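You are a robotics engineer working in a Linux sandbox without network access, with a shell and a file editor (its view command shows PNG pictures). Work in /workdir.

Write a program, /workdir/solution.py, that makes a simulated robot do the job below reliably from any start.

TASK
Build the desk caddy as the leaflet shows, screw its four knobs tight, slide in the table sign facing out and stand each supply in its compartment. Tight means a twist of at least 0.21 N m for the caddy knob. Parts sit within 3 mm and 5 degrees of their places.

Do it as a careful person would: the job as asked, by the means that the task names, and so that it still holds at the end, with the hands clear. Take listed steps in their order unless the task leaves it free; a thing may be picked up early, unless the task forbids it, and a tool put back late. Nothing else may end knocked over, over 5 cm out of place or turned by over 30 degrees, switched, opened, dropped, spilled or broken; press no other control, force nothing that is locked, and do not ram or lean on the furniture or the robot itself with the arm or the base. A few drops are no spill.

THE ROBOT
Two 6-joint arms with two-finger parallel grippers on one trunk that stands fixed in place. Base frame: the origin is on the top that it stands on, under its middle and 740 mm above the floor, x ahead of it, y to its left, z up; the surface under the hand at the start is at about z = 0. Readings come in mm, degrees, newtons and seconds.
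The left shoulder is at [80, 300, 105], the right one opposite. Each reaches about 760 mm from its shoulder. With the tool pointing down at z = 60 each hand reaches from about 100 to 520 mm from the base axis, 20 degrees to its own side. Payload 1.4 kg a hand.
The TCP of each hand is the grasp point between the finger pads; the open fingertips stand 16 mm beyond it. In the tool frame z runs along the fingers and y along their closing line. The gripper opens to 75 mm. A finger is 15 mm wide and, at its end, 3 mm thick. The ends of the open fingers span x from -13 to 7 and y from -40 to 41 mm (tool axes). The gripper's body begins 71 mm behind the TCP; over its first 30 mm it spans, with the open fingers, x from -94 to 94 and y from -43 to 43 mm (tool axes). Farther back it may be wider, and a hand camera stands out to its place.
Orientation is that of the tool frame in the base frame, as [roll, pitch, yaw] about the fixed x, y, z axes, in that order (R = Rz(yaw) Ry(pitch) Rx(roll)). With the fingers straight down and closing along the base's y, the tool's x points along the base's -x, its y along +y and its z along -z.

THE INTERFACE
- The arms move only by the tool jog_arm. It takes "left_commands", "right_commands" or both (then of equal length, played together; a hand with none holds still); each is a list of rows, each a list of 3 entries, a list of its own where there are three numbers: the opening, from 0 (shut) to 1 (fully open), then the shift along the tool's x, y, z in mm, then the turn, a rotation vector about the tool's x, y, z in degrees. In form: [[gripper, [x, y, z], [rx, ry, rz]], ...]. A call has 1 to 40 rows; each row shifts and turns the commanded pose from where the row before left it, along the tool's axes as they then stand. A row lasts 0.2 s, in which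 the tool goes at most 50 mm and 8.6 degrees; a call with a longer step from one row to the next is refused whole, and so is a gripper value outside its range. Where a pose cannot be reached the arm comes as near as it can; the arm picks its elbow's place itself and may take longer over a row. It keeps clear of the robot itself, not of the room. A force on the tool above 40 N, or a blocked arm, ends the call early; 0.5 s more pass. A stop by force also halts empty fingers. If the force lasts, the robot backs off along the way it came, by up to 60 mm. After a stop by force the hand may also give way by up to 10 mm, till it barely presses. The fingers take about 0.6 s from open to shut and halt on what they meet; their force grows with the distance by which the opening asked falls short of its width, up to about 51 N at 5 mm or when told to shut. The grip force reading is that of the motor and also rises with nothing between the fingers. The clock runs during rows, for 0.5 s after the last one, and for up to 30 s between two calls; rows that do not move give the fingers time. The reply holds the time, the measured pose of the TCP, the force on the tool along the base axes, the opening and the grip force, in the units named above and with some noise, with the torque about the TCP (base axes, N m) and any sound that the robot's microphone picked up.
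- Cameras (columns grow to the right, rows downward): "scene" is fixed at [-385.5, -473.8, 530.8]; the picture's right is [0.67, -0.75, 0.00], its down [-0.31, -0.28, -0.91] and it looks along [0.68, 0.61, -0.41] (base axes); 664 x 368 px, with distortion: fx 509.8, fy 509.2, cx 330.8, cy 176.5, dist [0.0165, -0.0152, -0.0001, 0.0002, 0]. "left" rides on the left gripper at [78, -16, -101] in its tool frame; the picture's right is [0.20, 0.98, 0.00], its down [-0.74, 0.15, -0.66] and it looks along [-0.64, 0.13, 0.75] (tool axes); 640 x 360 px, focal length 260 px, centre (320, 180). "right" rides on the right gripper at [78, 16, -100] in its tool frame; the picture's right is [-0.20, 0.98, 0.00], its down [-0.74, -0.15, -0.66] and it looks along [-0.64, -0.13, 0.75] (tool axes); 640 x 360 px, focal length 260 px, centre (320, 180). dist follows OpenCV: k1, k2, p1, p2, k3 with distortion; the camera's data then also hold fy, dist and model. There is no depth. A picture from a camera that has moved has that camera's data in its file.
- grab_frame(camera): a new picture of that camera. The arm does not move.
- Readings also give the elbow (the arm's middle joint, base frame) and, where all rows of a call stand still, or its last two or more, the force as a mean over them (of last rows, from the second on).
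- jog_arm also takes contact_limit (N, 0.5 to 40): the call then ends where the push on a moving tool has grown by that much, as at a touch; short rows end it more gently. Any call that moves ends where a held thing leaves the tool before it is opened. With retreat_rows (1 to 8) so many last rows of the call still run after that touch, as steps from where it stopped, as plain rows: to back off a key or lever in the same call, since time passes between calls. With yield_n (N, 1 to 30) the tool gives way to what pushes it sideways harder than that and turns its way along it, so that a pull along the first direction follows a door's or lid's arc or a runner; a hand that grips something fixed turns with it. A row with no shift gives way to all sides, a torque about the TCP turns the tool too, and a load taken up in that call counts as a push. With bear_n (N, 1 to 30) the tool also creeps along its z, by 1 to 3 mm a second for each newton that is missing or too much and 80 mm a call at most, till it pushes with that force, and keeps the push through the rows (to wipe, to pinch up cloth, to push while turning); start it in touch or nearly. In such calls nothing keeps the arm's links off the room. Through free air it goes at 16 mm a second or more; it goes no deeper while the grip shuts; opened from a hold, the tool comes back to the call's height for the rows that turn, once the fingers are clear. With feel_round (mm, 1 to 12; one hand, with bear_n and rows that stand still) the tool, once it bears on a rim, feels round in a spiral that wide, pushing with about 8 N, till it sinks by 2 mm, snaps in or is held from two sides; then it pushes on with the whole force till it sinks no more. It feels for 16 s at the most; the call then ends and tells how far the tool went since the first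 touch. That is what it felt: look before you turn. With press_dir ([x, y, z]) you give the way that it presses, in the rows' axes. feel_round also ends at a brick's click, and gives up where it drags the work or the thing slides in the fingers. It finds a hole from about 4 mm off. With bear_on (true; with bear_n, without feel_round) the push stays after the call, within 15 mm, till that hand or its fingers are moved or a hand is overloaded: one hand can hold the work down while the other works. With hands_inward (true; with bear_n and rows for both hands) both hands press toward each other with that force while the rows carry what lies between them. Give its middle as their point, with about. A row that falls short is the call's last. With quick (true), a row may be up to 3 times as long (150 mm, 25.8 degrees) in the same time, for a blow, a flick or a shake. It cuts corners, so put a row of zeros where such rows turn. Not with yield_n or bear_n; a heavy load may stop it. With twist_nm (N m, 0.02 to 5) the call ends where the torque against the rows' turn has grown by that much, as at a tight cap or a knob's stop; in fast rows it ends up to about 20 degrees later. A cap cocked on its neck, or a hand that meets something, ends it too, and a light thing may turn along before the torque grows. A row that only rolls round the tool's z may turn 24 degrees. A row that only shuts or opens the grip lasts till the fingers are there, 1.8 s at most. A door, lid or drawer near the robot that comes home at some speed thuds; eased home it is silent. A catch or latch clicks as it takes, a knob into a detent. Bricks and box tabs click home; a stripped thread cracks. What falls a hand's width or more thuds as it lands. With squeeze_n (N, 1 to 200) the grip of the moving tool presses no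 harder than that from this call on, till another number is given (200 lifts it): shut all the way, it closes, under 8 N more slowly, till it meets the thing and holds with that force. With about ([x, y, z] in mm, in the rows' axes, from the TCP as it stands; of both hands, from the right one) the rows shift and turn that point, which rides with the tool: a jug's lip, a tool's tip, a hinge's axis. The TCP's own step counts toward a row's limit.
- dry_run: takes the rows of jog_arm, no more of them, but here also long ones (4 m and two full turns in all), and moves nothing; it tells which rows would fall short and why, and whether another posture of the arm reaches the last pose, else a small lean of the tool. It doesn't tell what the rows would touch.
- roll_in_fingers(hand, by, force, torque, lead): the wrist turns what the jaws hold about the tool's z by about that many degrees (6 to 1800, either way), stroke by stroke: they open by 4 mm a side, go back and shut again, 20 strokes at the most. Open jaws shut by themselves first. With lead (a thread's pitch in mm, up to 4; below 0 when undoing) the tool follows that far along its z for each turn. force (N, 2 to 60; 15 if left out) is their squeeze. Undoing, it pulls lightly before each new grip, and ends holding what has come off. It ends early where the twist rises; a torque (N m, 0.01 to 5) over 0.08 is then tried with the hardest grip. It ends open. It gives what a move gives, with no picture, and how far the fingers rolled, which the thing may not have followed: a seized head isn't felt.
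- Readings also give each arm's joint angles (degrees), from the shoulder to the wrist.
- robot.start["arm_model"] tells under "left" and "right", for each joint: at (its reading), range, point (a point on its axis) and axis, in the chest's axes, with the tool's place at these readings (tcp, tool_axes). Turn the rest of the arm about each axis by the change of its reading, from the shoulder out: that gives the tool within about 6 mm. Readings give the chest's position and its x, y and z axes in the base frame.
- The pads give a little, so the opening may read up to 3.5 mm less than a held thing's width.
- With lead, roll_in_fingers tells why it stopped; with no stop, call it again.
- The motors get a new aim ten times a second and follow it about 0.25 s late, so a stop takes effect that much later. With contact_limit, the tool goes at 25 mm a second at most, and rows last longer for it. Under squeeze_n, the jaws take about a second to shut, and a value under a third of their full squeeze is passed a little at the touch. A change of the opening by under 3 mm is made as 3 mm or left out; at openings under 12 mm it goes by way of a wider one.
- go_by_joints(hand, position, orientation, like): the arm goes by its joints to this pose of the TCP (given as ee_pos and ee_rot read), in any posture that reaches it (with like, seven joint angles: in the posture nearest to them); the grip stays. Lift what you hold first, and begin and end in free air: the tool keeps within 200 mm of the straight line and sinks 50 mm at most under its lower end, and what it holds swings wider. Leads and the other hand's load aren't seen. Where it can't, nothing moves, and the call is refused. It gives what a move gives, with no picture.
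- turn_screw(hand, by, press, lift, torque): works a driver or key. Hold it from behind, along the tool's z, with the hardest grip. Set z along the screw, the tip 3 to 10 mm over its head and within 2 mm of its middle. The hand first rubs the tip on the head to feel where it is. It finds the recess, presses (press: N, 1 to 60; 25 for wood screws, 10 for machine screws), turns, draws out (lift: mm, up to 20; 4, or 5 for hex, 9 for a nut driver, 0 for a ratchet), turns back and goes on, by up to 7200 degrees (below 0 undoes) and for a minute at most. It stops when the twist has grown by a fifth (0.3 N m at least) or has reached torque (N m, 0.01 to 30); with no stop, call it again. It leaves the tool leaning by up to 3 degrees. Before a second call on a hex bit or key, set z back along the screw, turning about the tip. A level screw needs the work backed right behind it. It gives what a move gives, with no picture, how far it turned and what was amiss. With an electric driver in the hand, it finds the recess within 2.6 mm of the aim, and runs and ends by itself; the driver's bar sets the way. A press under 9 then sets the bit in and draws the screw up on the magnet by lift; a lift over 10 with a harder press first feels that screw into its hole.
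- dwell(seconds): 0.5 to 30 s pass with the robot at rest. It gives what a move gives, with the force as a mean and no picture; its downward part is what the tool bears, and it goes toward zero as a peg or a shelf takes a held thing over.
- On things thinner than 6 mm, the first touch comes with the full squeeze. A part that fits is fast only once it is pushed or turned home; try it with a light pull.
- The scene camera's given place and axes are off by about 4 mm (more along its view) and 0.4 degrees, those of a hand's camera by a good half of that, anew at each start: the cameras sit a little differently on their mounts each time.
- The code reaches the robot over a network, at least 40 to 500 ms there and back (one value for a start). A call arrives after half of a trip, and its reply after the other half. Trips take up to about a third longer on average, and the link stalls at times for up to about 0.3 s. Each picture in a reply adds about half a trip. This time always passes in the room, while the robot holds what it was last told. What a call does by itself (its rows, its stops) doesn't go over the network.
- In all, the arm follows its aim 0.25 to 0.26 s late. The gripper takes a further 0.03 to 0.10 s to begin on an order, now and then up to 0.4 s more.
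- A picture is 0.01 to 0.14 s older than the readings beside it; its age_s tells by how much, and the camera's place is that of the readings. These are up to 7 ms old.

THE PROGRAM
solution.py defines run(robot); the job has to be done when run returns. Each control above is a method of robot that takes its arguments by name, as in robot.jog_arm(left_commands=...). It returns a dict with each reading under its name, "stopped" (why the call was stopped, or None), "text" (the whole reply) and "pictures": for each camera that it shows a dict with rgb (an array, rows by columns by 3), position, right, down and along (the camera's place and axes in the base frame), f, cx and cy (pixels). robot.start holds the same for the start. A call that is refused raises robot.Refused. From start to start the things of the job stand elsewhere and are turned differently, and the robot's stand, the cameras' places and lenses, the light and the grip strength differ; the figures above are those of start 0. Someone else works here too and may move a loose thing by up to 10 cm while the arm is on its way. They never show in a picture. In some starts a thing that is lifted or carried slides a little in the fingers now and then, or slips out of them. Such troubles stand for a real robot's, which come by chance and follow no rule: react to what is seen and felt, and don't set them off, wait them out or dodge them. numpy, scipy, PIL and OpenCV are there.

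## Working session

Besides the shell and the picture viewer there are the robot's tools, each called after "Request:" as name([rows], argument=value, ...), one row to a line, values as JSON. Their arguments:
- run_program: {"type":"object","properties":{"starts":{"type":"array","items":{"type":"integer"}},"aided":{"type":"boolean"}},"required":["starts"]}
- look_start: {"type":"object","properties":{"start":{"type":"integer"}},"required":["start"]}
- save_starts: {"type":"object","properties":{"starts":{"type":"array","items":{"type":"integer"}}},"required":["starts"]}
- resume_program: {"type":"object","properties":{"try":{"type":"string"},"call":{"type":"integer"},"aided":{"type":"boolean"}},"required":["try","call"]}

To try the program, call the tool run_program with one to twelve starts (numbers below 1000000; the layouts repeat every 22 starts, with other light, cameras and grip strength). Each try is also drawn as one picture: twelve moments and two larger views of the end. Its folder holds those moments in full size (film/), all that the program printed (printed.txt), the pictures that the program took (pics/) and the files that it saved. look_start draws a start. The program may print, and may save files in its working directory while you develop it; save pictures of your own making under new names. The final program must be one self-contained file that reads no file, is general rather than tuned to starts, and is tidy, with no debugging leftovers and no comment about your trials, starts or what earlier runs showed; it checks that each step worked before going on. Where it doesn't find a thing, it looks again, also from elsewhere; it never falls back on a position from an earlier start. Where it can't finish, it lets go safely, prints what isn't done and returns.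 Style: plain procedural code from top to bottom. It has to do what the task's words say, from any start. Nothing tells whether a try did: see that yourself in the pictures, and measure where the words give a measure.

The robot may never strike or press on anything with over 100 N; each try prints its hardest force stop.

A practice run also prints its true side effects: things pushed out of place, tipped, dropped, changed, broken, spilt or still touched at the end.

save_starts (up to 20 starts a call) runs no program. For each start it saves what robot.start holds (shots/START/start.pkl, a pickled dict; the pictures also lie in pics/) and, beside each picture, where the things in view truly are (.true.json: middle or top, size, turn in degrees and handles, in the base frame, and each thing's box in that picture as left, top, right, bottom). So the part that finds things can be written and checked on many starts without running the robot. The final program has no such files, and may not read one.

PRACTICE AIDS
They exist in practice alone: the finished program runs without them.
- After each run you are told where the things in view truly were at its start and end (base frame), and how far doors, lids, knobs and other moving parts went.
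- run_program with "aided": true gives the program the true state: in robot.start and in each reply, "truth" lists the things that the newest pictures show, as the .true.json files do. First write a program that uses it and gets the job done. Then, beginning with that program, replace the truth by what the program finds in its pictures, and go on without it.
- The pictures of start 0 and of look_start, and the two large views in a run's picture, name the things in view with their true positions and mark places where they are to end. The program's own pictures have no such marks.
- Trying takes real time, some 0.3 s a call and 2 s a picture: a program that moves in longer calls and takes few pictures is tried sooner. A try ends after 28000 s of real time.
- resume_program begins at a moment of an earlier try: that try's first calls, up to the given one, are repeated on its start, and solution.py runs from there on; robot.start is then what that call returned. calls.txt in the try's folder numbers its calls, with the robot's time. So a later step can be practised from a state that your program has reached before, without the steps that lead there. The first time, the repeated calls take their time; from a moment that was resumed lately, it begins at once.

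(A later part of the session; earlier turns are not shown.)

```bash
cd /workdir; cat src/h_planning.py src/z_main.py
```

```text
# ---------------------------------------------------------------- choosing hand, grasp and seat

EASY, HARDEST = 2.7, 14
WAY_IN, WAY_OUT, SHORT, LIFT, STROKE_STEP = 20, 12, 22, 15, 7.0
CADDY_OUTLINE = np.array([(x, y, 8) for x in range(-70, 71, 20) for y in range(-70, 71, 20) if 70 in (abs(x), abs(y))], float)


def supposing(job, thing, **changes):
    """The job as it would be with the thing changed so, and that thing."""
    moved = dict(thing, **changes)
    things = [moved if t is thing else t for t in job["things"]]
    return dict(job, things=things, caddy=things[0]), moved


def tilt_of(tools):
    return np.degrees(np.arccos(np.clip(-tools[..., Z, Z], -1, 1)))


def strain(job, hand, tools, width, ignore=None):
    """For each row of tool poses, how near it comes to the joints' limits, to things and to earlier mishaps; infinite if too near."""
    q = joints_to_reach(job, hand, tools)
    room, gap = joint_room(q).min(1), np.zeros(len(q))
    within = room > 1
    failures = sum(np.abs(q - failed).max(2).min(1) < 7 for failed in job["failed at"][hand])
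    if within.any():
        gaps, heights = clearance(job, hand, q[within].reshape(-1, 6), width, ignore=ignore)
        gap[within] = np.minimum(gaps, 4 * heights).reshape(within.sum(), -1).min(1)
    chance = job["random"].uniform(0, min(job["troubles"], 4) / 2, len(q))
    near_limits = 1.5 * ramp(room, 16, 3) + 2 * ramp(room, 4, 1)
    return np.where(gap > 0, near_limits + (1 + job["troubles"]) * ramp(gap, 7, 0) + tilt_of(tools[:, 0]) / 50 + 2 * failures + chance, np.inf)


def eased(job, hand, tools, drop=0, room=6):
    """These tool poses, pitched about a point this far under the fingers where a joint would have less than this room."""
    pivot = -(np.expand_dims(drop, -1) * tools[..., Z, :3])[..., None, :]
    options = tools[..., None, :, :] @ pose(pivot, spin(Y, np.array([0, 4, -4, 8, -8, 12, -12, 16, -16, 21, -21.0]))) @ pose(-pivot)
    best = np.minimum(joint_room(joints_to_reach(job, hand, options)), room).argmax(-1)
    return np.take_along_axis(options, best[..., None, None, None], -3)[..., 0, :, :]


def backed_off(job, hand, at, distance, drop=0):
    """Tool poses back from these along the fingers, and more upward where the camera hangs low under the hand."""
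    upward = ramp(-at[..., Z, X], 0.55, 0.95)
    return eased(job, hand, at @ pose(-distance * np.stack([upward, 0 * upward, 1 - upward / 2], -1)), drop)


def drawn_up(job, hand, at, thing):
    """Tool poses after a thing is lifted off its place and drawn back; one from a rack is only pitched about its foot."""
    return backed_off(job, hand, raised(at, LIFT), LIFT, at[..., Z, 3] * thing["rack"])


def strain_to_take(job, hand, thing, grasps):
    at = thing["pose"] @ grasps
    before = backed_off(job, hand, at, thing["standoff"])
    eyes = (before @ job["mount"][hand])[:, None, :3, 3]
    sight_lines = eyes + np.linspace(0.3, 1, 20)[:, None] * (apply(thing["pose"], thing["marks"][0]) - eyes)
    hidden = ramp(gap_to_things(dict(job, racks=[]), sight_lines, np.zeros(20), thing), 12, 0)
    tools = np.stack([at, before, backed_off(job, hand, at, SHORT + 5), drawn_up(job, hand, at, thing)], 1)
    lever = np.abs(grasps[:, Z, 3] - thing["marks"][0, Z]) * np.hypot(*thing["pose"][:2, Z])
    cost = strain(supposing(job, thing, margin=-3)[0], hand, tools, thing["thickness"] + WAY_IN)
    return cost + hidden + askew(thing, grasps) / 10 + lever / 15


def waiting_height(job, thing):
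    """How high over its seat a thing is clear of all that is in the caddy."""
    return max(thing["entry"] + 20, job["caddy"]["model"]["bounds"][1][Z] + 10 - thing["seats"][0][Z, 3])


def strain_to_seat(job, hand, thing, seats, grasps):
    """The strain for each seat with each grasp; the camera should see much of the caddy from over the seat."""
    tools, which = np.unique((seats[:, None] @ flattened(thing, grasps)).reshape(-1, 4, 4).round(5), axis=0, return_inverse=True)
    at, caddy = job["caddy"]["pose"] @ raised(tools, thing["release"]), job["caddy"]["pose"]
    over = raised(at, waiting_height(job, thing) - thing["release"])
    swung = [turned(raised(at, 25 * (n % 2)), angle) for n, angle in enumerate(thing["swing"] + thing["swing"][-1:])]
    cost = strain(job, hand, np.stack([at, over] + swung, 1), thing["thickness"] + WAY_OUT)
    cost += ramp(np.linalg.norm(at[:, :2, 3] - arm_root(hand)[:2], axis=1), 380, 560)
    seen = sight_of(over @ job["mount"][hand], open_view(job, hand, thing["thickness"]), apply(caddy, CADDY_OUTLINE)) > 0
    cost += 2 * ramp(seen.mean(1), 0.5, 0.15) + np.where((tilt_of(at) > thing["steepest"]) | (seen.mean(1) < 0.15), np.inf, 0)
    return cost[which].reshape(len(seats), -1)


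def is_in(thing):
    return thing["state"] in ("started", "built")


def free_seats(job, thing):
    taken = [t["seat"][:3, 3] for t in job["things"] if is_in(t) and t["name"] == thing["name"]]
    return np.array([s for s in thing["seats"] if all(np.linalg.norm(s[:3, 3] - place) > 20 for place in taken)])


def way_to_take(job, hand, thing, grasps):
    """The hand, the thing, those of the grasps by which it can take the thing, and their strain.

    The grasp in which a thing is held counts as the harder the more often it has failed.
    """
    if job["held"][hand]:
        return hand, thing, inv(thing["grip"])[None], np.full(1, 2.0 * thing["tries"])
    cost = strain_to_take(job, hand, thing, grasps)
    return hand, thing, grasps[np.isfinite(cost)], cost[np.isfinite(cost)]


def ways_to_take(job, things):
    """The ways in which the hands can take one of the things, the easiest first; a thing that is held goes before all."""
    pairs = [(hand, held) for hand, held in job["held"].items() if held] or [(hand, t) for hand in job["hands"] for t in things]
    ways = [way_to_take(job, hand, thing, thing["grasps"]) for hand, thing in pairs]
    return sorted([way for way in ways if len(way[3])], key=lambda way: way[3].min())


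def best_way(job, ways):
    """The least strain with which a thing can be built in, and the hand, thing, grasp and seat for it."""
    best = (np.inf,)
    for hand, thing, grasps, taking in ways:
        if taking.min(initial=np.inf) < best[0]:
            seats = free_seats(job, thing)
            cost = taking + strain_to_seat(job, hand, thing, seats, grasps)
            seat, grasp = np.unravel_index(cost.argmin(), cost.shape)
            if cost.min() < best[0]:
                best = (cost.min(), hand, thing, grasps[grasp], seats[seat])
    return best


def gap_on_table(job, points, ignore):
    """For each row of points near the table, the least gap to things, fixtures and whatever else lies about."""
    radii = np.zeros(points.shape[1])
    clutter = job["clutter"].query(points[..., :2])[0].min(1)
    return np.minimum.reduce([gap_to_things(job, points, radii, ignore), gap_to_fixtures(job, points, radii), clutter,
                              gap_to_balls(points, radii, COLUMN_BALLS[:, :3], COLUMN_BALLS[:, 3] + 25)])


def slide_path(start, goal):
    """Poses by which the caddy slides and turns from start to goal, both included."""
    shift, turn = (goal - start)[:3, 3], wrap(yaw_of(goal) - yaw_of(start))
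    shares = np.linspace(0, 1, int(max(np.linalg.norm(shift) / 8, abs(turn) / 4)) + 2)
    return pose(shares[:, None] * shift) @ turned(start, shares * turn)


def best_handle(job, goal):
    """The least strain with which the caddy can be slid to the goal, and the hand, part and grasp for it."""
    caddy, best = job["caddy"], (np.inf,)
    path = slide_path(caddy["pose"], goal)
    gaps = gap_on_table(job, apply(path, CADDY_OUTLINE), caddy)
    if gaps.min() < min(10, gaps[0] - 1):
        return best
    for hand in [hand for hand in job["hands"] if not job["held"][hand]]:
        for part in [t for t in job["things"] if t["state"] == "built" and len(t["handles"])]:
            grasps = part["seat"] @ part["handles"]
            along = path[::3] @ grasps[:, None]
            along = np.concatenate([along, (goal @ grasps)[:, None], raised(goal @ grasps, 50)[:, None]], 1)
            at = caddy["pose"] @ grasps
            cost = strain(job, hand, np.stack([at, backed_off(job, hand, at, part["standoff"])], 1), part["thickness"] + WAY_IN)
            cost += strain(job, hand, along, part["thickness"] + WAY_IN, caddy)
            if cost.min() < best[0]:
                best = (cost.min(), hand, part, grasps[cost.argmin()])
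    return best


def best_slide(job, strain_there, limit, least=0.0):
    """The best new pose for the caddy if, with the trouble of getting there, it makes a strain less than the limit."""
    caddy, best = job["caddy"], None
    goals = shifted(caddy["pose"], 70, 35, range(-150, 151, 30 if limit < HARDEST / 2 else 15))
    steps = offset(caddy["pose"], goals)
    trouble = 1 + np.linalg.norm(steps[:, :2], axis=1) / 50 + np.abs(steps[:, 5]) / 120
    for n in np.argsort(trouble)[1:]:
        if trouble[n] + least > limit:
            break
        handle = best_handle(job, goals[n])
        if np.isfinite(handle[0]):
            cost = trouble[n] + handle[0] / 3 + strain_there(supposing(job, caddy, pose=goals[n])[0])
            if cost < limit:
                limit, best = cost - 0.3, handle[1:] + (goals[n],)
    return limit, best


def strain_with_relay(job, things):
    """The least strain with which one of the things can be taken and, in another grasp if need be, built in."""
    for _, thing, _, taking in ways_to_take(job, things)[:1]:
        grasps = thing["grasps"]
        return taking.min() + best_way(job, [(hand, thing, grasps, np.zeros(len(grasps))) for hand in job["hands"]])[0]
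    return np.inf


def free_spots(job, thing, count):
    """Upright poses for the thing: in its rack, or on bare parts of the table, drawn by chance."""
    if thing["rack"]:
        return turned(levelled(thing["taken at"], thing["rest"]), [0, 180])
    places = job["random"].uniform([40, -750, 0], [400, 750, 0], (40 * count, 3))
    places = places[gap_on_table(job, places[:, None] + [0, 0, 15], thing) > 55][:count]
    return pose(places, spin(Z, job["random"].uniform(0, 360, len(places))))


def best_relay(job, ways, strain_there, limit):
    """The best spot to stand a thing on if, with the trouble of getting it there, that makes a strain less than the limit."""
    best = None
    for hand, thing, grasps, taking in [way for way in ways if job["held"][way[0]] or not way[1]["rack"]][:2]:
        spots = free_spots(job, thing, 300)
        for spot in spots[np.argsort(np.linalg.norm((spots - job["caddy"]["pose"])[:, :2, 3], axis=1))[:150]]:
            there, moved = supposing(dict(job, held=dict.fromkeys(SIDE)), thing, pose=spot)
            bringing = 2 + taking * (not job["held"][hand]) + strain_to_take(there, hand, moved, flattened(thing, grasps))
            if bringing.min() + 0.5 < limit:
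                cost = bringing.min() + strain_there(there, moved)
                if cost < limit:
                    limit, best = cost - 0.3, (hand, thing, grasps[bringing.argmin()], spot)
    return limit, best


def may_take(hand, q, width, room):
    """Whether these postures keep this far from the joints' limits and from the robot's own zones."""
    return (joint_room(q) > room) & (gap_to_zones(hand, q, width) > room / 2)


def best_stroke(job, knob):
    """The strain of the longest clockwise stroke round a knob on its stud, and the hand, knob and grasps along it."""
    grasps, strokes = turned(raised(knob["seat"] @ knob["grasps"][0], 1), np.arange(360, -360, -STROKE_STEP)), []
    tools = job["caddy"]["pose"] @ grasps
    for hand in job["hands"]:
        free = np.isfinite(strain(job, hand, np.stack([tools, raised(tools, knob["standoff"])], 1), knob["thickness"] + WAY_IN))
        for pressed in (0, 35):
            free &= may_take(hand, joints_to_reach(job, hand, raised(tools, -pressed)), knob["thickness"], 9)
        strokes += [(50 / len(grasps[stretch]) + 0.4 * (hand != job["at work"]), hand, knob, grasps[stretch])
                    for stretch in ndimage.find_objects(ndimage.label(free)[0]) if len(grasps[stretch]) > 7]
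    return min(strokes, key=lambda stroke: stroke[0], default=(np.inf,))


def tightening_plans(job, knob):
    """Plans toward tightening a knob, the best last."""
    limit, *stroke = best_stroke(job, knob)
    slide = best_slide(job, lambda there: best_stroke(there, knob)[0], min(limit, HARDEST), 2)[1] if limit > 5 else None
    return [(tighten, stroke), (slide_caddy, slide)]


def easier_plans(job, ways, limit):
    """Plans to slide the caddy or to stand a thing elsewhere after which it is built in with less strain, the best last."""
    def after_slide(there):
        return best_way(there, [way_to_take(there, *way[:3]) for way in ways[:2]])[0]

    def after_relay(there, moved):
        return best_way(there, ways_to_take(there, [moved]))[0]

    limit, slide = best_slide(job, after_slide, limit, ways[0][3].min())
    return [(slide_caddy, slide), (relay, best_relay(job, ways, after_relay, limit)[1])]


def clearing_plans(job, things):
    """Plans to get the caddy or a neighbour out of the way to one of the things, the best last."""
    def afterwards(there, *_):
        return strain_with_relay(there, things)

    neighbours = [t for t in standing_things(job)[1:] if t["name"] != things[0]["name"]
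                  and np.linalg.norm((t["pose"] - things[0]["pose"])[:2, 3]) < 160]
    limit, slide = best_slide(job, afterwards, min(afterwards(job), HARDEST) + job["troubles"], 3)
    return [(slide_caddy, slide), (relay, best_relay(job, ways_to_take(job, neighbours), afterwards, limit)[1])]


def building_plans(job, things):
    """Plans toward building in one of the things, the best last."""
    ways = ways_to_take(job, things)
    limit, *way = best_way(job, ways)
    note("direct", things[0]["name"], limit)
    choices = [(build, way)] + (easier_plans(job, ways, min(limit, HARDEST)) if ways and limit > EASY else [])
    return choices if any(plan for _, plan in choices) else clearing_plans(job, things)


def choose(job, things):
    """What to do next toward building in one of these things: a function and its arguments.

    Any other thing that a hand holds or that lies on the base is stood on the table first.
    """
    started = [t for t in things if t["state"] == "started"]
    on_base = [t for t in standing_things(job) if is_lying(t) and grounded(job, apply(t["pose"], t["marks"]))[:, Z].any()]
    strays = [way for way in ways_to_take(job, on_base) if all(way[1] is not t for t in things)]
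    if strays:
        choices = [(relay, best_relay(job, strays, lambda there, moved: strain_with_relay(there, [moved]), HARDEST)[1])]
    else:
        choices = tightening_plans(job, started[0]) if started else building_plans(job, things)
    if not any(plan for _, plan in choices):
        raise RuntimeError(f"no hand can get on with the {things[0]['name']}")
    choice = [choice for choice in choices if choice[1]][-1]
    note("choice", choice[0].__name__, choice[1][0], choice[1][1]["name"], *((tilt_of(choice[1][2]), choice[1][3][:2, 3], yaw_of(choice[1][3])) if len(choice[1]) > 3 else [len(choice[1][2])]))
    return choice
# ---------------------------------------------------------------- the job

def new_job(robot):
    caddy = dict(name="caddy", model=BASE, rest=np.eye(4), signs=np.zeros(1), rack=False, margin=0, state="lost")
    job = {"robot": robot, "reading": robot.start, "random": np.random.default_rng(0), "troubles": 0,
           "caddy": caddy, "things": [caddy] + [dict(kind, state="lost", missing=False) for kind in KINDS for _ in range(kind["count"])],
           "racks": [], "far edge": ([0], [NEAREST_LEAFLET]), "back wall": 600, "side edges": (-NEAREST_WALL, NEAREST_WALL),
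           "floor": OVER_EVERYTHING, "hands": list(SIDE), "at work": None, "held": dict.fromkeys(SIDE),
           "error": dict.fromkeys(SIDE, arm_error(0 * USUAL_ERRORS)), "tint": dict.fromkeys(SIDE, USUAL_TINT),
           "opening": dict.fromkeys(SIDE, 75), "lead": dict.fromkeys(SIDE, np.zeros(6)), "aim known": dict.fromkeys(SIDE, False),
           "failed at": {hand: [] for hand in SIDE}, "aim": {}, "mount": {}}
    for hand in SIDE:
        picture = robot.start["pictures"][hand]
        axes = Rotation.from_matrix(np.array([picture["right"], picture["down"], picture["along"]]).T).as_matrix()
        job["mount"][hand] = inv(read_pose(robot.start, hand)) @ pose(picture["position"], axes)
        job["aim"][hand] = motor_joints(job, hand)
    return job


def attempt(job, action, *arguments):
    """Runs an action and recovers from a mishap; tells whether it went without one."""
    try:
        action(job, *arguments)
        return True
    except (RuntimeError, job["robot"].Refused) as trouble:
        print("Trouble:", trouble)
        if action is not recover:
            attempt(job, recover)
        return False


def recover(job):
    """After a mishap, notes whether the hand still has its thing, lets go of anything else and lifts the hand clear."""
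    hand = job["at work"]
    if hand:
        job["failed at"][hand].append(job["aim"][hand])
        thing, width = job["held"][hand], job["reading"][hand + "_gripper_width"]
        if thing and width < max(1.2, thing["thickness"] - 5):
            job["held"][hand], thing["state"] = None, "lost"
        elif thing and thing["state"] == "threaded":
            job["held"][hand] = None
            build_in(job, thing, thing["seat"], "started")
        if not job["held"][hand] and job["opening"][hand] == 0 and width > 1.2:
            set_opening(job, hand, width + WAY_OUT, rest=3)
        start = true_pose(job, hand, job["aim"][hand])
        path = straight_path(job, hand, start, raised(start, np.clip(150 - start[Z, 3], 5, 70)), 10)
        drive(job, hand, path[np.minimum.accumulate(joint_room(path)) > 1])


def advance(job, things):
    """Does the next action toward building in one of these things; a lost one is looked for at once and again at last."""
    for thing in [job["caddy"]] + things:
        if thing["state"] == "lost" and (thing is job["caddy"] or not thing["missing"] or all(t["missing"] for t in things)):
            thing["missing"] = True
            search(job, thing)
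        thing["missing"] = thing["state"] == "lost"
    for thing in pushed_aside(job):
        thing["state"] = "lost"
        search(job, thing)
    action, plan = choose(job, [t for t in things if t["state"] != "lost"])
    action(job, *plan)


def do_step(job, kinds):
    """Builds in all things of these kinds, trying again after mishaps; tells whether they are all in."""
    names, job["troubles"], job["failed at"] = [kind["name"] for kind in kinds], 0, {hand: [] for hand in SIDE}
    for _ in range(60):
        left = [t for t in job["things"] if t["name"] in names and t["state"] != "built"]
        if not left or job["troubles"] > 8:
            break
        checkpoint(job, "before " + left[0]["name"])
        job["troubles"] += not attempt(job, advance, left)
    return not left


def put_away(job, hand):
    """Sets down what the hand still holds and parks it."""
    if job["held"][hand]:
        spots = free_spots(job, job["held"][hand], 300)
        tools = spots @ inv(job["held"][hand]["grip"])
        set_down(job, hand, spots[strain(job, hand, np.stack([tools, raised(tools, 50)], 1), 50).argmin()])
    park(job, hand)


def finish_job(job):
    for hand in sorted(SIDE, key=lambda hand: hand != job["at work"]):
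        attempt(job, put_away, hand)
    left = [t["name"] for t in job["things"][1:] if t["state"] != "built"]
    print("Not done: " + ", ".join(left) if left else "The caddy is built and filled.")


def run(robot):
    job = new_job(robot)
    if any(attempt(job, survey) for _ in range(3)):
        for kinds in STEPS:
            if not do_step(job, kinds):
                break
    finish_job(job)
```

```bash
cd /workdir; cat src/d_motion.py
```

```text
# ---------------------------------------------------------------- where the hands really are

def read_pose(reading, hand):
    return pose(reading[hand + "_ee_pos"], Rotation.from_euler("xyz", reading[hand + "_ee_rot"], degrees=True).as_matrix())


def motor_joints(job, hand):
    return joints_for(hand, read_pose(job["reading"], hand))


def arm_error(x):
    """How a real arm differs from its readings: the pose of its stand, its joints' offsets and a bend at its hand."""
    return pose(x[6:9], spin(X, x[11]) @ spin(Y, x[12])), x[:6], pose(R=spin(X, x[9]) @ spin(Y, x[10]))


def true_pose(job, hand, q=None):
    """The fingers' real pose at these motor readings, or at the present ones."""
    stand, offsets, bend = job["error"][hand]
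    return stand @ tool_at(hand, (motor_joints(job, hand) if q is None else q) + offsets) @ bend


def joints_to_reach(job, hand, T):
    """The motor readings at which the fingers really have the pose T."""
    stand, offsets, bend = job["error"][hand]
    return joints_for(hand, inv(stand) @ T @ inv(bend)) - offsets


def held_up(job, hand):
    """How far the hand is above its aim."""
    return (true_pose(job, hand) - true_pose(job, hand, job["aim"][hand]))[Z, 3]


def other(hand):
    return "left" if hand == "right" else "right"


# ---------------------------------------------------------------- keeping clear

FINGER_BALLS = np.array([(3, 1.5, 13, 3), (-5, 1.5, 7, 3), (4, 2.5, 2, 4), (-15, 2, 0, 4), (2, 3, -12, 6), (-12, 3, -12, 6),
                         (-24, 2, -12, 6), (0, 6, -28, 9), (-18, 5, -28, 9), (-37, 4, -28, 8), (0, 10, -47, 13),
                         (-26, 8, -47, 12), (-52, 6, -50, 12), (2, 13, -60, 14), (-34, 11, -62, 14),
                         (-68, 8, -62, 13), (-85, 8, -67, 12)])
BODY_BALLS = np.array([(x, y, -90, 24) for x in (-70, -38, -4) for y in (-20, 20)] + [(-44, 0, -125, 45), (40, 0, -112, 16)])
LINK_RADII = np.array([20, 34, 40] + [44] * 9)
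MAST_BALLS = np.array([(0, 0, 5, 52), (0, 0, 55, 38)] + [(-0.34 * (z - 60), 0, z, 28) for z in range(90, 620, 30)])
COLUMN_BALLS = np.array([(60, y, z, 38) for y in (-300, 300) for z in (15, 45, 75, 105)])
FINGER_ZONES = np.array([(-3, 0, 9, 8), (-10, -8, -20, 24)])
HAND_ZONES = np.array([(-48, 0, -92, 65), (-46, 0, -150, 48), (80, -19, -109, 18)])
FIXED_ZONES = np.array([(66, y, 36, 37) for y in (-375, -225, 225, 375)] + [(59, y, 72, 45) for y in (-300, 300)]
                       + [(-2, 0, 29, 53), (-7, 0, 50, 47)] + [(-0.34 * (z - 55), 0, z, 32) for z in range(90, 400, 35)])
SHOULDER_ZONES = np.array([(-13, 0, -12, 57)])
UPPER_ARM_ZONES = np.array([(9, 0, 35, 40), (0, 0, 89, 38), (-19, 0, 159, 52), (0, 0, 230, 36)])
PARKED = np.array([-15, -30, 85, 75, 90, 0.0])
LEAFLET_SLOPE, LEAFLET_HEIGHT, WRIST_OFF_AXIS = 0.4, 290, 65
NEAREST_LEAFLET, NEAREST_WALL = 400, 570
OVER_EVERYTHING, OVER_CLUTTER, BLOCKED = 145, 65, 100


def on_both_fingers(balls, width):
    return np.vstack([balls * [1, side, 1, 1] + [0, side * width / 2, 0, 0] for side in (1, -1)])


def arm_balls(job, hand, q, width):
    """Centres and radii of balls that cover the hand, and of balls that cover the arm's links."""
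    joints = arm_chain(hand, q)[0]
    local = np.vstack([on_both_fingers(FINGER_BALLS, width), BODY_BALLS, [*apply(job["mount"][hand], np.array([0, 0, -10])), 28]])
    links = joints[:1] + [a + (b - a) * k / count for a, b, count in zip(joints, joints[1:], (5, 5, 1)) for k in range(1, count + 1)]
    return (apply(true_pose(job, hand, q), local[:, :3]), local[:, 3]), (np.stack(links, -2), LINK_RADII)


def gap_to_thing(thing, centres, radii):
    """For each row of balls, the least gap to the thing."""
    model, local = thing["model"], apply(inv(thing["pose"]), centres.reshape(-1, 3)).T[:, None].copy()
    x, y, radius, bottom, top, _ = model["cylinders"].T[..., None]
    beyond_boxes = np.maximum(model["low"].T[..., None] - local, local - model["high"].T[..., None])
    beyond_cylinders = np.stack([np.hypot(local[X] - x, local[Y] - y) - radius, np.maximum(bottom - local[Z], local[Z] - top)])
    gaps = [np.sqrt(np.square(np.maximum(d, 0)).sum(0)) + np.minimum(d.max(0), 0) for d in (beyond_boxes, beyond_cylinders)]
    return (np.vstack(gaps).min(0).reshape(centres.shape[:-1]) - radii).min(-1)


def gap_to_balls(centres, radii, other_centres, other_radii):
    distance = np.sqrt(sum(np.square(centres[..., None, :, k] - other_centres[..., :, None, k]) for k in (X, Y, Z)))
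    return ((distance - np.reshape(other_radii, (-1, 1))).min(-2) - radii).min(-1)


def gap_to_zones(hand, q, width):
    """The gap by the robot's own rule, which keeps wide zones round its hand clear of those round its other parts."""
    own = np.vstack([on_both_fingers(FINGER_ZONES, width), HAND_ZONES * [1, SIDE[hand], 1, 1]])
    centres = apply(tool_at(hand, q), own[:, :3])
    elbow_room = 150.5 + 0.23 * q[..., 1] - q[..., 2]
    gaps = [3 * elbow_room, gap_to_balls(centres, own[:, 3], FIXED_ZONES[:, :3], FIXED_ZONES[:, 3])]
    for arm, angles in ((hand, q), (other(hand), PARKED)):
        shoulder = pose(arm_root(arm), spin(Z, -SIDE[arm] * angles[..., 0])) @ pose([SHOULDER_OUT, 0, 0])
        for frame, zones in ((shoulder, SHOULDER_ZONES), (shoulder @ pose(R=spin(Y, angles[..., 1])), UPPER_ARM_ZONES)):
            gaps.append(gap_to_balls(centres, own[:, 3], apply(frame, zones[:, :3]), zones[:, 3]))
    return np.min(gaps, 0)


def gap_to_room(job, centres, radii):
    """Clearance from the leaflets that lean at the far side of the table and from the walls."""
    x, y, z = np.moveaxis(centres, -1, 0)
    front, (right, left) = np.interp(y, *job["far edge"]), job["side edges"]
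    leaflet = np.maximum((front + LEAFLET_SLOPE * z - x) / np.hypot(1, LEAFLET_SLOPE), z - LEAFLET_HEIGHT)
    return (np.minimum.reduce([leaflet, job["back wall"] - x, left - y, y - right]) - radii).min(-1)


def gap_to_fixtures(job, centres, radii):
    """Clearance from the room and from the camera's mast."""
    return np.minimum(gap_to_room(job, centres, radii), gap_to_balls(centres, radii, MAST_BALLS[:, :3], MAST_BALLS[:, 3]))


def gap_to_things(job, centres, radii, ignore=None):
    """For each row of balls, the least gap to what stands on the table."""
    gap = np.full(len(centres), 999.0)
    for thing in standing_things(job) + job["racks"]:
        near = np.linalg.norm(centres - thing["pose"][:3, 3], axis=-1) - radii < 190
        rows, columns = near.any(1), near.any(0)
        if rows.any() and thing is not ignore:
            gap[rows] = np.minimum(gap[rows], gap_to_thing(thing, centres[rows][:, columns], radii[columns] + thing["margin"]))
    return gap


def clearance(job, hand, q, width, load=None, ignore=None):
    """For each row of q, the least gap from the arm and its load to anything else, and their least height."""
    (centres, radii), (links, link_radii) = arm_balls(job, hand, q, width)
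    if load:
        carried = apply(true_pose(job, hand, q) @ load["grip"], load["model"]["points"][::3])
        centres, radii = np.concatenate([centres, carried], -2), np.r_[radii, np.zeros(carried.shape[-2])]
    lowest = (centres[..., Z] - radii).min(-1)
    gaps = [gap_to_balls(centres, radii, COLUMN_BALLS[:, :3], COLUMN_BALLS[:, 3]),
            gap_to_balls(centres, radii, links[..., :5, :], 22), gap_to_zones(hand, q, width) + min(2 * job["troubles"] - 2, 6),
            ((links[..., -1, :] - arm_root(hand)) * spin(Z, -SIDE[hand] * q[..., 0])[..., X]).sum(-1) - WRIST_OFF_AXIS]
    centres, radii = np.concatenate([centres, links], -2), np.r_[radii, link_radii]
    gaps += [gap_to_fixtures(job, centres, radii), gap_to_things(job, centres, radii, ignore)]
    for their_centres, their_radii in arm_balls(job, other(hand), PARKED, 75):
        gaps.append(gap_to_balls(centres, radii, their_centres[::2], their_radii[::2] + 20 * (their_centres[::2, Z] > 200)))
    return np.nan_to_num([np.min(gaps, 0), lowest], nan=-999)


def standing_things(job):
    """What stands on the table by itself; parts that are built in belong to the caddy's shape."""
    return [t for t in job["things"] if t["state"] == "loose"]


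# ---------------------------------------------------------------- moving

FRICTION = np.array([0.2, 0.42, 0.47, 0.38, 0.35, 0.3])


def friction_at(q):
    """By how many degrees each joint trails its motor; at the shoulder that grows with the reach."""
    return FRICTION + [0, max(0.55 * np.sin(np.radians(q[1])), -0.25), 0, 0, 0, 0]


def rows_through(job, hand, postures):
    poses, opening = tool_at(hand, postures), float(np.clip(job["opening"][hand] / 75, 0, 1))
    return [[opening, step[:3].tolist(), step[3:].tolist()] for step in map(offset, poses[:-1], poses[1:])]


def motor_path(job, hand, path, haste=1):
    """What the motors are told so that the joints follow this path: each is kept ahead by its friction."""
    aim, lead = job["aim"][hand], job["lead"][hand]
    sent = [aim + lead]
    for q in path:
        aim, lead = q, np.clip(lead + 10 * (q - aim), -friction_at(q), friction_at(q))
        sent.extend(joint_path(hand, sent[-1], aim + lead, 49 * haste, 8.4 * haste))
    return sent, aim, lead


def drive(job, hand, path, rest=1, **options):
    """Leads the arm through these joint angles and lets it come to rest.

    Returns whether a twist that was asked for ended the move; any other stop is a mishap.
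    """
    sent, aim, lead = motor_path(job, hand, path, 3 if "quick" in options else 1)
    rows = rows_through(job, hand, sent + sent[-1:] * rest)
    for first in range(0, len(rows), 40):
        job["reading"] = job["robot"].jog_arm(**{hand + "_commands": rows[first:first + 40]}, **options)
        stop = job["reading"]["stopped"] or "out of reach" in job["reading"]["text"] and "a pose is out of reach"
        if stop:
            job["aim"][hand], job["lead"][hand], job["aim known"][hand] = motor_joints(job, hand), np.zeros(6), False
            if "twist_nm" in options and ("twist" in stop or "torque" in stop):
                return True
            raise RuntimeError(stop.split(";")[0])
    job["aim"][hand], job["lead"][hand] = aim, lead
    return False


def renew_aim(job, hand):
    """Tells the motors outright where to be: at the start and after a stop their aim is known only roughly."""
    q = np.clip(job["aim"][hand], LOWEST, HIGHEST)
    T = tool_at(hand, q)
    job["reading"] = job["robot"].go_by_joints(hand=hand, position=T[:3, 3].tolist(), like=np.insert(q, 2, 0).tolist(),
                                               orientation=Rotation.from_matrix(T[:3, :3]).as_euler("xyz", degrees=True).tolist())
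    job["aim"][hand], job["lead"][hand], job["aim known"][hand] = q, np.zeros(6), True


def would_follow(job, hand, path):
    """Asks the robot whether the arm would follow this path, without meeting the robot itself."""
    sent = np.array(motor_path(job, hand, path)[0])
    postures = sent[np.linspace(0, len(sent) - 1, min(len(sent), 41)).round().astype(int)]
    return "fall short" not in job["robot"].dry_run(**{hand + "_commands": rows_through(job, hand, postures)})["text"]


def joint_path(hand, start, end, mm=42, degrees=7.5):
    """Joint angles from start to end, in even steps no longer than given."""
    fine = tool_at(hand, np.linspace(start, end, 13))
    steps = offset(fine[:-1], fine[1:]) * 12
    count = max(np.linalg.norm(steps[:, :3], axis=1).max() / mm, np.linalg.norm(steps[:, 3:], axis=1).max() / degrees)
    return np.linspace(start, end, int(count) + 2)[1:]


def straight_path(job, hand, start, end, mm=30, degrees=6):
    """Motor angles that lead the fingers straight from one real pose to another."""
    step = offset(start, end)
    count = int(max(np.linalg.norm(step[:3]) / mm, np.linalg.norm(step[3:]) / degrees)) + 1
    return joints_to_reach(job, hand, between(start, end, count))


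def move_straight(job, hand, goal, mm=30, degrees=6, **options):
    path = straight_path(job, hand, true_pose(job, hand, job["aim"][hand]), goal, mm, degrees)
    if joint_room(path).min() < -7:
        raise RuntimeError("a pose is out of reach")
    drive(job, hand, np.clip(path, LOWEST + 0.5, HIGHEST - 0.5), **options)


def lifted(hand, q, height, inward):
    """A posture with the wrist higher and nearer to the arm's root; the hand tilts outward as far as it has to."""
    T = tool_at(hand, q)
    wrist = apply(T, WRIST_IN_TOOL)
    out = (wrist - arm_root(hand)) * [1, 1, 0]
    reach = np.linalg.norm(out)
    goal = wrist + [0, 0, height] - out / reach * min(inward, reach - 170)
    for tilt in range(0, 70, 5):
        R = Rotation.from_rotvec(np.cross(out / reach, [0, 0, 1]) * tilt, degrees=True).as_matrix() @ T[:3, :3]
        higher = joints_for(hand, pose(goal - R @ WRIST_IN_TOOL, R))
        if joint_room(higher) > min(3.0, joint_room(q)):
            return higher
    return q


def path_through(hand, stops, *steps):
    return np.vstack([joint_path(hand, a, b, *steps) for a, b in zip(stops, stops[1:])])


def risk_of(job, hand, stops):
    """How much room the way through these postures lacks: 0 if it is wide and high, under 1 if it is wide.

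    From BLOCKED on it may not be taken. Near its ends no more room is asked for than the ends have.
    """
    fine = np.vstack([stops[0], path_through(hand, stops, 15, 5)])
    places, width = tool_at(hand, fine)[:, :3, 3], max(job["opening"][hand], job["reading"][hand + "_gripper_width"])
    from_ends = np.linalg.norm(places[:, None] - places[[0, -1]], axis=2)
    gaps, heights = clearance(job, hand, fine, width, job["held"][hand])

    def lack(room, wanted, less, growth):
        return np.maximum(np.minimum(wanted, (room[[0, -1]] - less + growth * from_ends).min(1)) - room, 0)

    missing, narrow = lack(gaps, 6, 2, 0.1) + lack(heights, job["floor"], 4, 0.4), lack(gaps, 22, 2, 0.1)
    return (missing.any() * BLOCKED + 4 * (missing.max() + missing.mean()) + narrow.any() + narrow.max() + narrow.mean()
            + lack(heights, OVER_EVERYTHING, 4, 0.4).any() / 2)


def eased_way(job, hand, stops):
    """The risk and the stops of a way with more room, found by shifting those between its ends by chance."""
    stops = np.array([stops[0]] + [(a * (2 - k) + b * k) / 2 for a, b in zip(stops, stops[1:]) for k in (1, 2)])
    risk = risk_of(job, hand, stops)
    for spread in [4, 9, 20] * 45:
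        first, last = np.sort(job["random"].integers(1, len(stops) - 1, 2))
        other_stops, shift = stops.copy(), job["random"].normal(0, spread, 6) * (job["random"].random(6) < 0.5)
        other_stops[first:last + 1] = np.clip(stops[first:last + 1] + shift, LOWEST + 3, HIGHEST - 3)
        other_risk = risk_of(job, hand, other_stops)
        if other_risk < risk:
            risk, stops = other_risk, other_stops
        if risk < 1:
            break
    return risk, stops


def free_ways(job, hand, start, end):
    """Stops for ways between two postures that keep clear of everything, those with the most room first."""
    ways = []
    for height, inward in ((0, 0), (40, 0), (80, 0), (130, 0), (80, 100), (180, 60), (130, 200), (40, -70), (130, -70), (220, 300)):
        stops = [start, lifted(hand, start, height, inward), lifted(hand, end, height, inward), end] if height else [start, end]
        ways.append((risk_of(job, hand, stops), stops))
        if ways[-1][0] == 0:
            yield stops
    ways.sort(key=lambda way: way[0])
    yield from [stops for risk, stops in ways if 0 < risk < 1]
    for risk, stops in (eased_way(job, hand, stops) for risk, stops in [way for way in ways if way[0] >= 1][:3]):
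        note("eased way", risk)
        if risk < BLOCKED:
            yield stops


def travel_if_free(job, hand, q):
    """Takes the arm through free air to this posture, with the other one parked; tells whether there was a way."""
    if not job["aim known"][hand]:
        renew_aim(job, hand)
    for stops in free_ways(job, hand, job["aim"][hand], q):
        path = path_through(hand, stops)
        if job["at work"] == other(hand):
            park(job, other(hand))
        if would_follow(job, hand, path):
            job["at work"] = hand
            drive(job, hand, path)
            return True
    return False


def travel(job, hand, q):
    if not travel_if_free(job, hand, q):
        job["failed at"][hand].append(q)
        raise RuntimeError("there is no free way")


def set_opening(job, hand, width, **options):
    job["opening"][hand] = width
    drive(job, hand, [], **options)


def park(job, hand):
    travel(job, hand, PARKED)
    job["at work"] = None


def usual_lag(lags):
    return np.mean([lag for lag, _ in lags[-4:]], 0)


def approach(job, hand, goal, lags, back):
    """Backs off and comes to the goal with every joint under way in the direction that it will keep.

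    The joints then end with much the same lag behind the aim each time; lags collects it.
    """
    q = joints_to_reach(job, hand, goal)
    run_up = joints_to_reach(job, hand, pose(back) @ goal) - q
    sense = lags[0][1] if lags else np.where(run_up < 0, -1, 1)
    q = q + (usual_lag(lags) if lags else 0)
    away = q + sense * np.maximum(np.abs(run_up), 0.7)
    if not min(joint_room(q), joint_room(away)) > -1:
        raise RuntimeError("a pose is out of reach")
    drive(job, hand, np.vstack([joint_path(hand, job["aim"][hand], away, 25, 5), [away], joint_path(hand, away, q, 3, 0.8)]))
    lags.append((job["aim"][hand] - motor_joints(job, hand), sense))
    note("lag", lags[-1][0] * -sense, (true_pose(job, hand, q) - true_pose(job, hand))[:3, 3])
    if np.linalg.norm((true_pose(job, hand, q) - true_pose(job, hand))[:3, 3]) > 14:
        raise RuntimeError("something is in the hand's way")


def settle(job, hand, goal, allowed):
    """Corrects the aim a little till the fingers are this near to the goal; tells whether they came near."""
    for _ in range(5):
        miss = np.abs(offset(goal, true_pose(job, hand)))
        note("settle", offset(goal, true_pose(job, hand)))
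        if (miss < allowed).all() or held_up(job, hand) > 7 or not is_near(goal, true_pose(job, hand, job["aim"][hand]), 14):
            break
        move = joints_to_reach(job, hand, goal) - motor_joints(job, hand)
        drive(job, hand, joint_path(hand, job["aim"][hand], job["aim"][hand] + move * (np.abs(move) > 0.08), 4, 3))
    return (np.abs(offset(goal, true_pose(job, hand))) < 2 * np.array(allowed)).all()


def carry_on(job, hand, shift, mm=8, **options):
    """Moves the aim straight on by this shift in the room's axes."""
    start = true_pose(job, hand, job["aim"][hand])
    move_straight(job, hand, pose(shift) @ start, mm, **options)
```

```bash
cd /workdir; cat src/bb_kinds.py; sed -n 1,104p src/b_models.py | cut -c1-200
```

```text
# ---------------------------------------------------------------- the parts and supplies

def grasp_at(point, yaw=0, tilt=0, back=0):
    """The tool's pose in a thing's frame, with the middle of the pads at this point or back from it."""
    return pose(point, spin(Z, yaw) @ spin(Y, -tilt) @ DOWN) @ pose([2, 0, -back])


def grasps_round(height, step, tilts=(-55, -45, -30, -15, 0, 15, 30, 45, 55, 62)):
    return [grasp_at([0, 0, height], yaw, tilt, 9 * (abs(tilt) > 40)) for yaw in range(0, 360, step) for tilt in tilts]


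def leaning(grasps, degrees):
    """The grasps with the hand leaning out of the pads' plane, about the fingertips."""
    tips, across = pose((grasps @ [0, 0, 12, 1])[..., :3]), np.cross([0, 0, 1], grasps[..., :3, Y])
    return tips @ pose(R=Rotation.from_rotvec(across * np.expand_dims(degrees, -1), degrees=True).as_matrix()) @ inv(tips) @ grasps


def is_round(thing):
    return len(thing["model"]["low"]) == 0


def flattened(thing, grasps):
    """The grasps as they are once the thing has turned to lie flat between the pads."""
    grasps = leaning(grasps, np.degrees(np.arcsin(grasps[..., Z, Y])))
    turn = 0.0 if is_round(thing) else wrap(np.degrees(np.arctan2(grasps[..., Y, Y], grasps[..., X, Y])), 90)
    return pose(R=spin(Z, -turn)) @ grasps


def askew(thing, grasps):
    """By how many degrees the thing has to turn between the closing pads."""
    return np.degrees(np.linalg.norm((grasps - flattened(thing, grasps))[..., :3, Y], axis=-1))


def grasps_across(height, xs=(0,), y=0, centred=False):
    """Grasps by the faces of a plate; a centred one has the fingers' broad part in the middle, not their pads."""
    return [upright(x, y, 0, yaw) @ grasp_at([(0.32 * tilt - 9.9) * centred, 0, height], 0, tilt)
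            for x in xs for yaw in (0, 180) for tilt in ((10, 20, 30) if centred else (-15, 0, 10, 20, 30))]


def kind(name, model, marks, grasps, thickness, seats, entry, count=1, look_alike=1,
         rack=False, topples=False, handles=(), squeeze=200, steepest=35, swing=(), release=0, slack=1.8, margin=0):
    """What is known about one kind of thing.

    marks are points inside it, and look_alike counts the turns at which it looks much the same.
    It is found standing, in a rack or by itself, or, if it topples, also on its side.
    seats are its places in the caddy; it begins to go in at entry above them and is let go within slack of release.
    There the hand may tilt by steepest and must be able to turn by swing.
    handles are grasps by which it can move the caddy once it is built in.
    A hand that passes it keeps off by margin more than usual.
    """
    rests = [pose([0, 0, RACK_FLOOR * rack])] + [pose([0, 0, thickness / 2], spin(Y, 90))] * topples
    return dict(name=name, model=model, marks=np.array(marks, float), colours=set(model["colours"]) - {OTHER},
                grasps=np.array(grasps), thickness=thickness, seats=np.array(seats), entry=entry, count=count,
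                signs=np.zeros(look_alike), rack=rack, rests=rests, handles=np.array(handles),
                squeeze=squeeze, steepest=steepest, swing=swing, release=release, slack=slack, margin=margin,
                standoff=model["bounds"][1][Z] - grasps[0][Z, 3] + 42)


def rack_of(plate):
    """The part of a rack in which this plate stands."""
    reach = plate["model"]["bounds"][1][X] + 8
    return dict(model=make_model([(-reach, reach, -14, 14, -RACK_FLOOR, 13, BROWN)], step=20), pose=plate["pose"], margin=0)


def plate_marks(middle=44):
    return [(0, 0, middle)] + [(x, 0, z) for x in (-40, -15, 15, 40) for z in (36, 52)]


def wall_kind(name, colour, turn, grasps):
    return kind(name + " wall", WALL[colour], plate_marks(), grasps, 8.8, [upright(0, 0, 0, turn) @ upright(0, -STUD, FLOOR)],
                62.6, look_alike=2, rack=True, handles=grasps_across(56, (-24, 24), centred=True) if colour != RED else ())


def supply_kind(name, model, colour, height, x, y):
    return kind(name, model, [(0, 0, z) for z in (55, 20, 32, 44, 98)],
                grasps_round(height, 15) + grasps_round(56, 180, (-62, -55, -45, 45, 55, 62)),
                2 * model["cylinders"][:, 2].max(), [upright(x, y, FLOOR, turn) for turn in range(0, 360, 15)], 62,
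                topples=True, squeeze=15, slack=6, margin=5) | {"colours": {colour}}


RACK_FLOOR = 5.0
RACK_MARKS = [(x, y, 4) for x in (-22, 0, 22) for y in (-8, 8)]
POSTS = [kind("post", POST, [(0, 0, z) for z in (45, 30, 56)] + [(x, y, 50) for x in (-8, 8) for y in (-8, 8)],
              grasps_round(56, 90) + [grasp_at([0, 0, 59], yaw + turn, tilt, back) for yaw in range(0, 360, 90) for turn in (0, -12, 12)
                                      for tilt, back in ((-30, 13), (-35, 13), (-40, 13), (30, 4), (50, 4), (58, 4))],
              24, [upright(x, y, POCKET_FLOOR, 90 * k) for k, (x, y) in enumerate(CORNERS)], 73.5,
              count=4, look_alike=4, topples=True, handles=grasps_round(56, 90, (-30, -15, 0, 15, 30, 45)))]
WALLS = [wall_kind("red", RED, 0, grasps_across(53.5, y=2.2, centred=True))] + [
    wall_kind(name, colour, turn, grasps_across(46, y=2.2)) for name, colour, turn in
    (("yellow", YELLOW, 90), ("green", GREEN, 180), ("blue", BLUE, 270))]
LOWERS = [kind("lower divider", LOWER, plate_marks(24), grasps_across(44), 4,
               [upright(0, 0, FLOOR, turn) for turn in (0, 180)], 62, rack=True)]
UPPERS = [kind("upper divider", UPPER, plate_marks(), grasps_across(50, (-25, 25), centred=True), 4,
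               [upright(0, 0, FLOOR, turn) for turn in (90, 270)], 62, rack=True)]
KNOBS = [kind("knob", KNOB, [(0, 0, 8)] + [(x, y, 7) for x in (-6, 6) for y in (-6, 6)],
              [grasp_at([0, 0, height], yaw, tilt, 12) @ pose([-2, 0, 0]) for yaw in range(0, 360, 15)
               for tilt, height in ((0, 8), (20, 8), (40, 8), (-20, 9), (-30, 10), (-40, 11))], 27.6,
              [upright(x, y, RIM + 0.6, turn) for x, y in CORNERS for turn in range(0, 360, 15)], 7.4,
              count=4, steepest=5, swing=(-25, -50, -75, -100))]
SIGNS = [kind("table sign", SIGN, [(x, 0, z) for x in (0, -17, 17) for z in (42, 28)],
              [grasp_at([0, 0, 34], yaw, tilt, 17) @ pose([-4, 0, 0]) for yaw in (0, 180) for tilt in (-15, 0, 15, 30)]
              + [leaning(upright(0, 0, 0, yaw) @ grasp_at([x, 0, 41], 0, tilt, 16), lean)
                 for yaw in (0, 180) for x in (0, -12, 12) for tilt in (-22, -28, -34, -40) for lean in range(-18, 19, 6)], 3,
              [upright(0, -58.45, 38)], 34.3, look_alike=2, rack=True, steepest=42, release=4)]
SUPPLIES = [supply_kind("glue bottle", BOTTLE, TEAL, 82, 25, 25),
            supply_kind("crayon tube", CRAYONS, ORANGE, 88, -25, -25),
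            supply_kind("glue stick", STICK, PURPLE, 95, 25, -25),
            supply_kind("pencil tube", PENCILS, BLACK, 98, -25, 25)]
STEPS = [POSTS, WALLS, LOWERS, UPPERS, KNOBS, SIGNS] + [[supply] for supply in SUPPLIES]
KINDS = SUPPLIES + WALLS + UPPERS + LOWERS + SIGNS + POSTS + KNOBS


# ---------------------------------------------------------------- shapes of the things

TABLE, WOOD, BROWN, RED, YELLOW, GREEN, BLUE, TEAL, WHITE, ORANGE, PURPLE, BLACK, OTHER = range(13)


def make_model(boxes=(), cylinders=(), hulls=(), lines=(), step=2.5):
    """A shape with points along its edges.

    Boxes are (x0, x1, y0, y1, z0, z1, colour), upright cylinders (x, y, radius, z0, z1, colour),
    hulls are corner lists of black convex pieces, and lines are further edges (from, to).
    """
    boxes, cylinders = np.array(boxes, float).reshape(-1, 7), np.array(cylinders, float).reshape(-1, 6)
    low, high = np.minimum(boxes[:, 0:6:2], boxes[:, 1:6:2]), np.maximum(boxes[:, 0:6:2], boxes[:, 1:6:2])
    points, directions, unit = [np.zeros((0, 3))], [np.zeros((0, 3))], np.eye(3)
    for lo, hi in zip(low, high):
        for i in np.flatnonzero(hi - lo >= 2):
            j, k = (i + 1) % 3, (i + 2) % 3
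            around = 0.01 * np.array([a * unit[j] + b * unit[k] for a in (-1, 1) for b in (-1, 1)])
            for u, v in ((lo[j], lo[k]), (lo[j], hi[k]), (hi[j], lo[k]), (hi[j], hi[k])):
                p = spaced(lo[i], hi[i], step)[:, None] * unit[i] + u * unit[j] + v * unit[k]
                near = (p[:, None] + around)[:, :, None]
                filled = ((near > low) & (near < high)).all(3).any(2).sum(1)
                p = p[(filled == 1) | ((filled == 3) & ((hi - lo).min() > 0.5))]
                points.append(p)
                directions.append(np.tile(unit[i], (len(p), 1)))
    for x, y, radius, z0, z1, _ in cylinders:
        rim = spin(Z, spaced(0, 360, min(30, np.degrees(step / radius))))
        for z in (z0, z1) if z1 - z0 > 0.5 else (z1,):
            points.append([x, y, z] + radius * rim[..., X])
            directions.append(rim[..., Y])
    for a, b in np.array(lines, float):
        length = np.linalg.norm(b - a)
        points.append(a + spaced(0, 1, step / length)[:, None] * (b - a))
        directions.append(np.tile((b - a) / length, (len(points[-1]), 1)))
    points = np.vstack(points)
    return dict(boxes=boxes, low=low, high=high, cylinders=cylinders, step=step,
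                hulls=[ConvexHull(corners).equations for corners in hulls],
                colours=np.r_[boxes[:, 6], cylinders[:, 5], [BLACK] * len(hulls)].astype(int),
                points=points, directions=np.vstack(directions), bounds=(points.min(0), points.max(0)))


def spaced(start, end, step):
    count = max(4, int((end - start) / step))
    return start + (np.arange(count) + 0.5) / count * (end - start)


def mirrored(boxes):
    return boxes + [(-b[1], -b[0]) + b[2:] for b in boxes]


def joined(parts):
    """One model from (model, pose) pairs that are turned by quarter turns only."""
    boxes, cylinders = [], []
    for model, T in parts:
        for lo, hi, colour in zip(apply(T, model["low"]), apply(T, model["high"]), model["colours"]):
            boxes.append([*np.c_[lo, hi].ravel().round(3), colour])
        for x, y, radius, z0, z1, colour in model["cylinders"]:
            cylinders.append([*apply(T, np.array([x, y, 0]))[:2], radius, z0 + T[2, 3], z1 + T[2, 3], colour])
    return make_model(boxes, cylinders, step=3.0)


def finger_model(width):
    """Both fingers at this opening and the gripper's body, in the tool frame."""
    tip, knee, shoulder = (7.06, 2.08, 13.37), (7.96, 6.43, -14.79), (9.02, 21.45, -53.51)
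    end, far_knee, far_top = (2.97, 0, 17.01), (-9.22, 0, 10.79), (-44.91, 0, -40.53)
    lower = [tip, knee, end, far_knee, (7.06, 0, 13.4), (7.96, 0, -14.8), (-27, 0, -14.8), (-27, 3, -14.8)]
    upper = [knee, shoulder, far_top, (7.96, 0, -14.8), (-27, 0, -14.8), (14, 0, -68), (14, 26, -66), (-50, 0, -68)]
    hulls, lines = [], []
    for s in (1, -1):
        flip, shift = np.array([1, s, 1]), np.array([0, s * width / 2, 0])
        hulls += [np.array(corners) * flip + shift for corners in (lower, upper)]
        lines += list(np.array([(tip, knee), (knee, shoulder), (far_knee, far_top)]) * flip + shift)
    hulls.append([(x, y, z) for x in (-60, 12) for y in (-36, 36) for z in (-110, -70)])
    return make_model(hulls=hulls, lines=lines)


STUD, FLOOR, POCKET_FLOOR, RIM, STUD_TOP = 54.0, 10.0, 6.6, 72.0, 80.0
CORNERS = [(-STUD, -STUD), (STUD, -STUD), (STUD, STUD), (-STUD, STUD)]
BASE = make_model(
    [(-70, 70, -70, 70, 0, POCKET_FLOOR, WOOD)]
    + [b + (POCKET_FLOOR, FLOOR, WOOD) for b in ((-70, 70, -41.5, 41.5), (-41.5, 41.5, -70, 70), (-70, 70, 66.5, 70),
                                                 (-70, 70, -70, -66.5), (66.5, 70, -70, 70), (-70, -66.5, -70, 70))]
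    + [(-36, 36, -68.2, -58, FLOOR, FLOOR + 0.1, RED), (58, 68.2, -36, 36, FLOOR, FLOOR + 0.1, YELLOW),
       (-36, 36, 58, 68.2, FLOOR, FLOOR + 0.1, GREEN), (-68.2, -58, -36, 36, FLOOR, FLOOR + 0.1, BLUE)],
    [(x, y, radius, z0, z1, OTHER) for x, y in CORNERS for radius, z0, z1 in ((2.7, POCKET_FLOOR, 72), (2.9, 72, 79.6))],
    step=3.0)
POST = make_model([(-12, 6, -12, 6, 0, 66, BROWN), (-12, 12, -12, -3, 0, 66, BROWN), (-12, -3, -12, 12, 0, 66, BROWN),
                   (3, 12, 3, 12, 0, 66, BROWN)], [(0, 0, 3.4, 66, 66.1, OTHER)], step=2.0)
SOLID_POST = make_model([(-12, 12, -12, 12, 0, 66, BROWN)])
WALL = {colour: make_model([(-47.5, 47.5, -2.5, 2.5, 0, 62, colour)] + mirrored([(2.5, 6.3, 2.5, 6.3, 0, 62, colour)]))
        for colour in (YELLOW, GREEN, BLUE)}
WALL[RED] = make_model([(-47.5, 47.5, -2.5, 2.5, 0, 62, RED), (-28.1, 28.1, -8.4, -2.5, 24, 28, RED)] + mirrored(
    [(2.5, 6.3, 2.5, 6.3, 0, 62, RED), (24.5, 28.1, -8.4, -2.5, 28, 62, RED), (20.6, 24.5, -8.4, -6.4, 28, 62, RED)]))
LOWER = make_model([(-51, 51, -2, 2, 0, 30, WHITE)] + mirrored([(2.5, 51, -2, 2, 30, 60, WHITE)]))
UPPER = make_model([(-51, 51, -2, 2, 30, 60, TEAL)] + mirrored([(2.5, 51, -2, 2, 0, 30, TEAL)]))
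SIGN = make_model([(-24, 24, -1.4, 1.5, 0, 50, WOOD), (-23, 23, -1.5, -1.4, 1, 37, WHITE), (-23, 23, -1.5, -1.4, 37, 49, BLACK)], step=2.0)
KNOB = make_model(cylinders=[(0, 0, 13.8, 0, 11, BLACK), (0, 0, 11.5, 11, 14.3, BLACK)], step=2.0)
CRAYONS = make_model(cylinders=[(0, 0, 20.2, 0, 84, ORANGE), (0, 0, 20.5, 84, 102, ORANGE)])
STICK = make_model(cylinders=[(0, 0, 14.6, 0, 12.5, WHITE), (0, 0, 15, 12.5, 110, PURPLE)])
PENCILS = make_model(cylinders=[(0, 0, 17.2, 0, 94, BLACK), (0, 0, 17.5, 94, 112, BLACK)])
BOTTLE = make_model(cylinders=[(0, 0, 19, 0, 15.7, WHITE), (0, 0, 19, 15.7, 67.5, TEAL), (0, 0, 19, 67.5, 90.4, WHITE),
                               (0, 0, 9, 90.4, 100.6, WHITE), (0, 0, 10.5, 100.6, 110.4, TEAL), (0, 0, 3, 110.4, 130, TEAL)])
```

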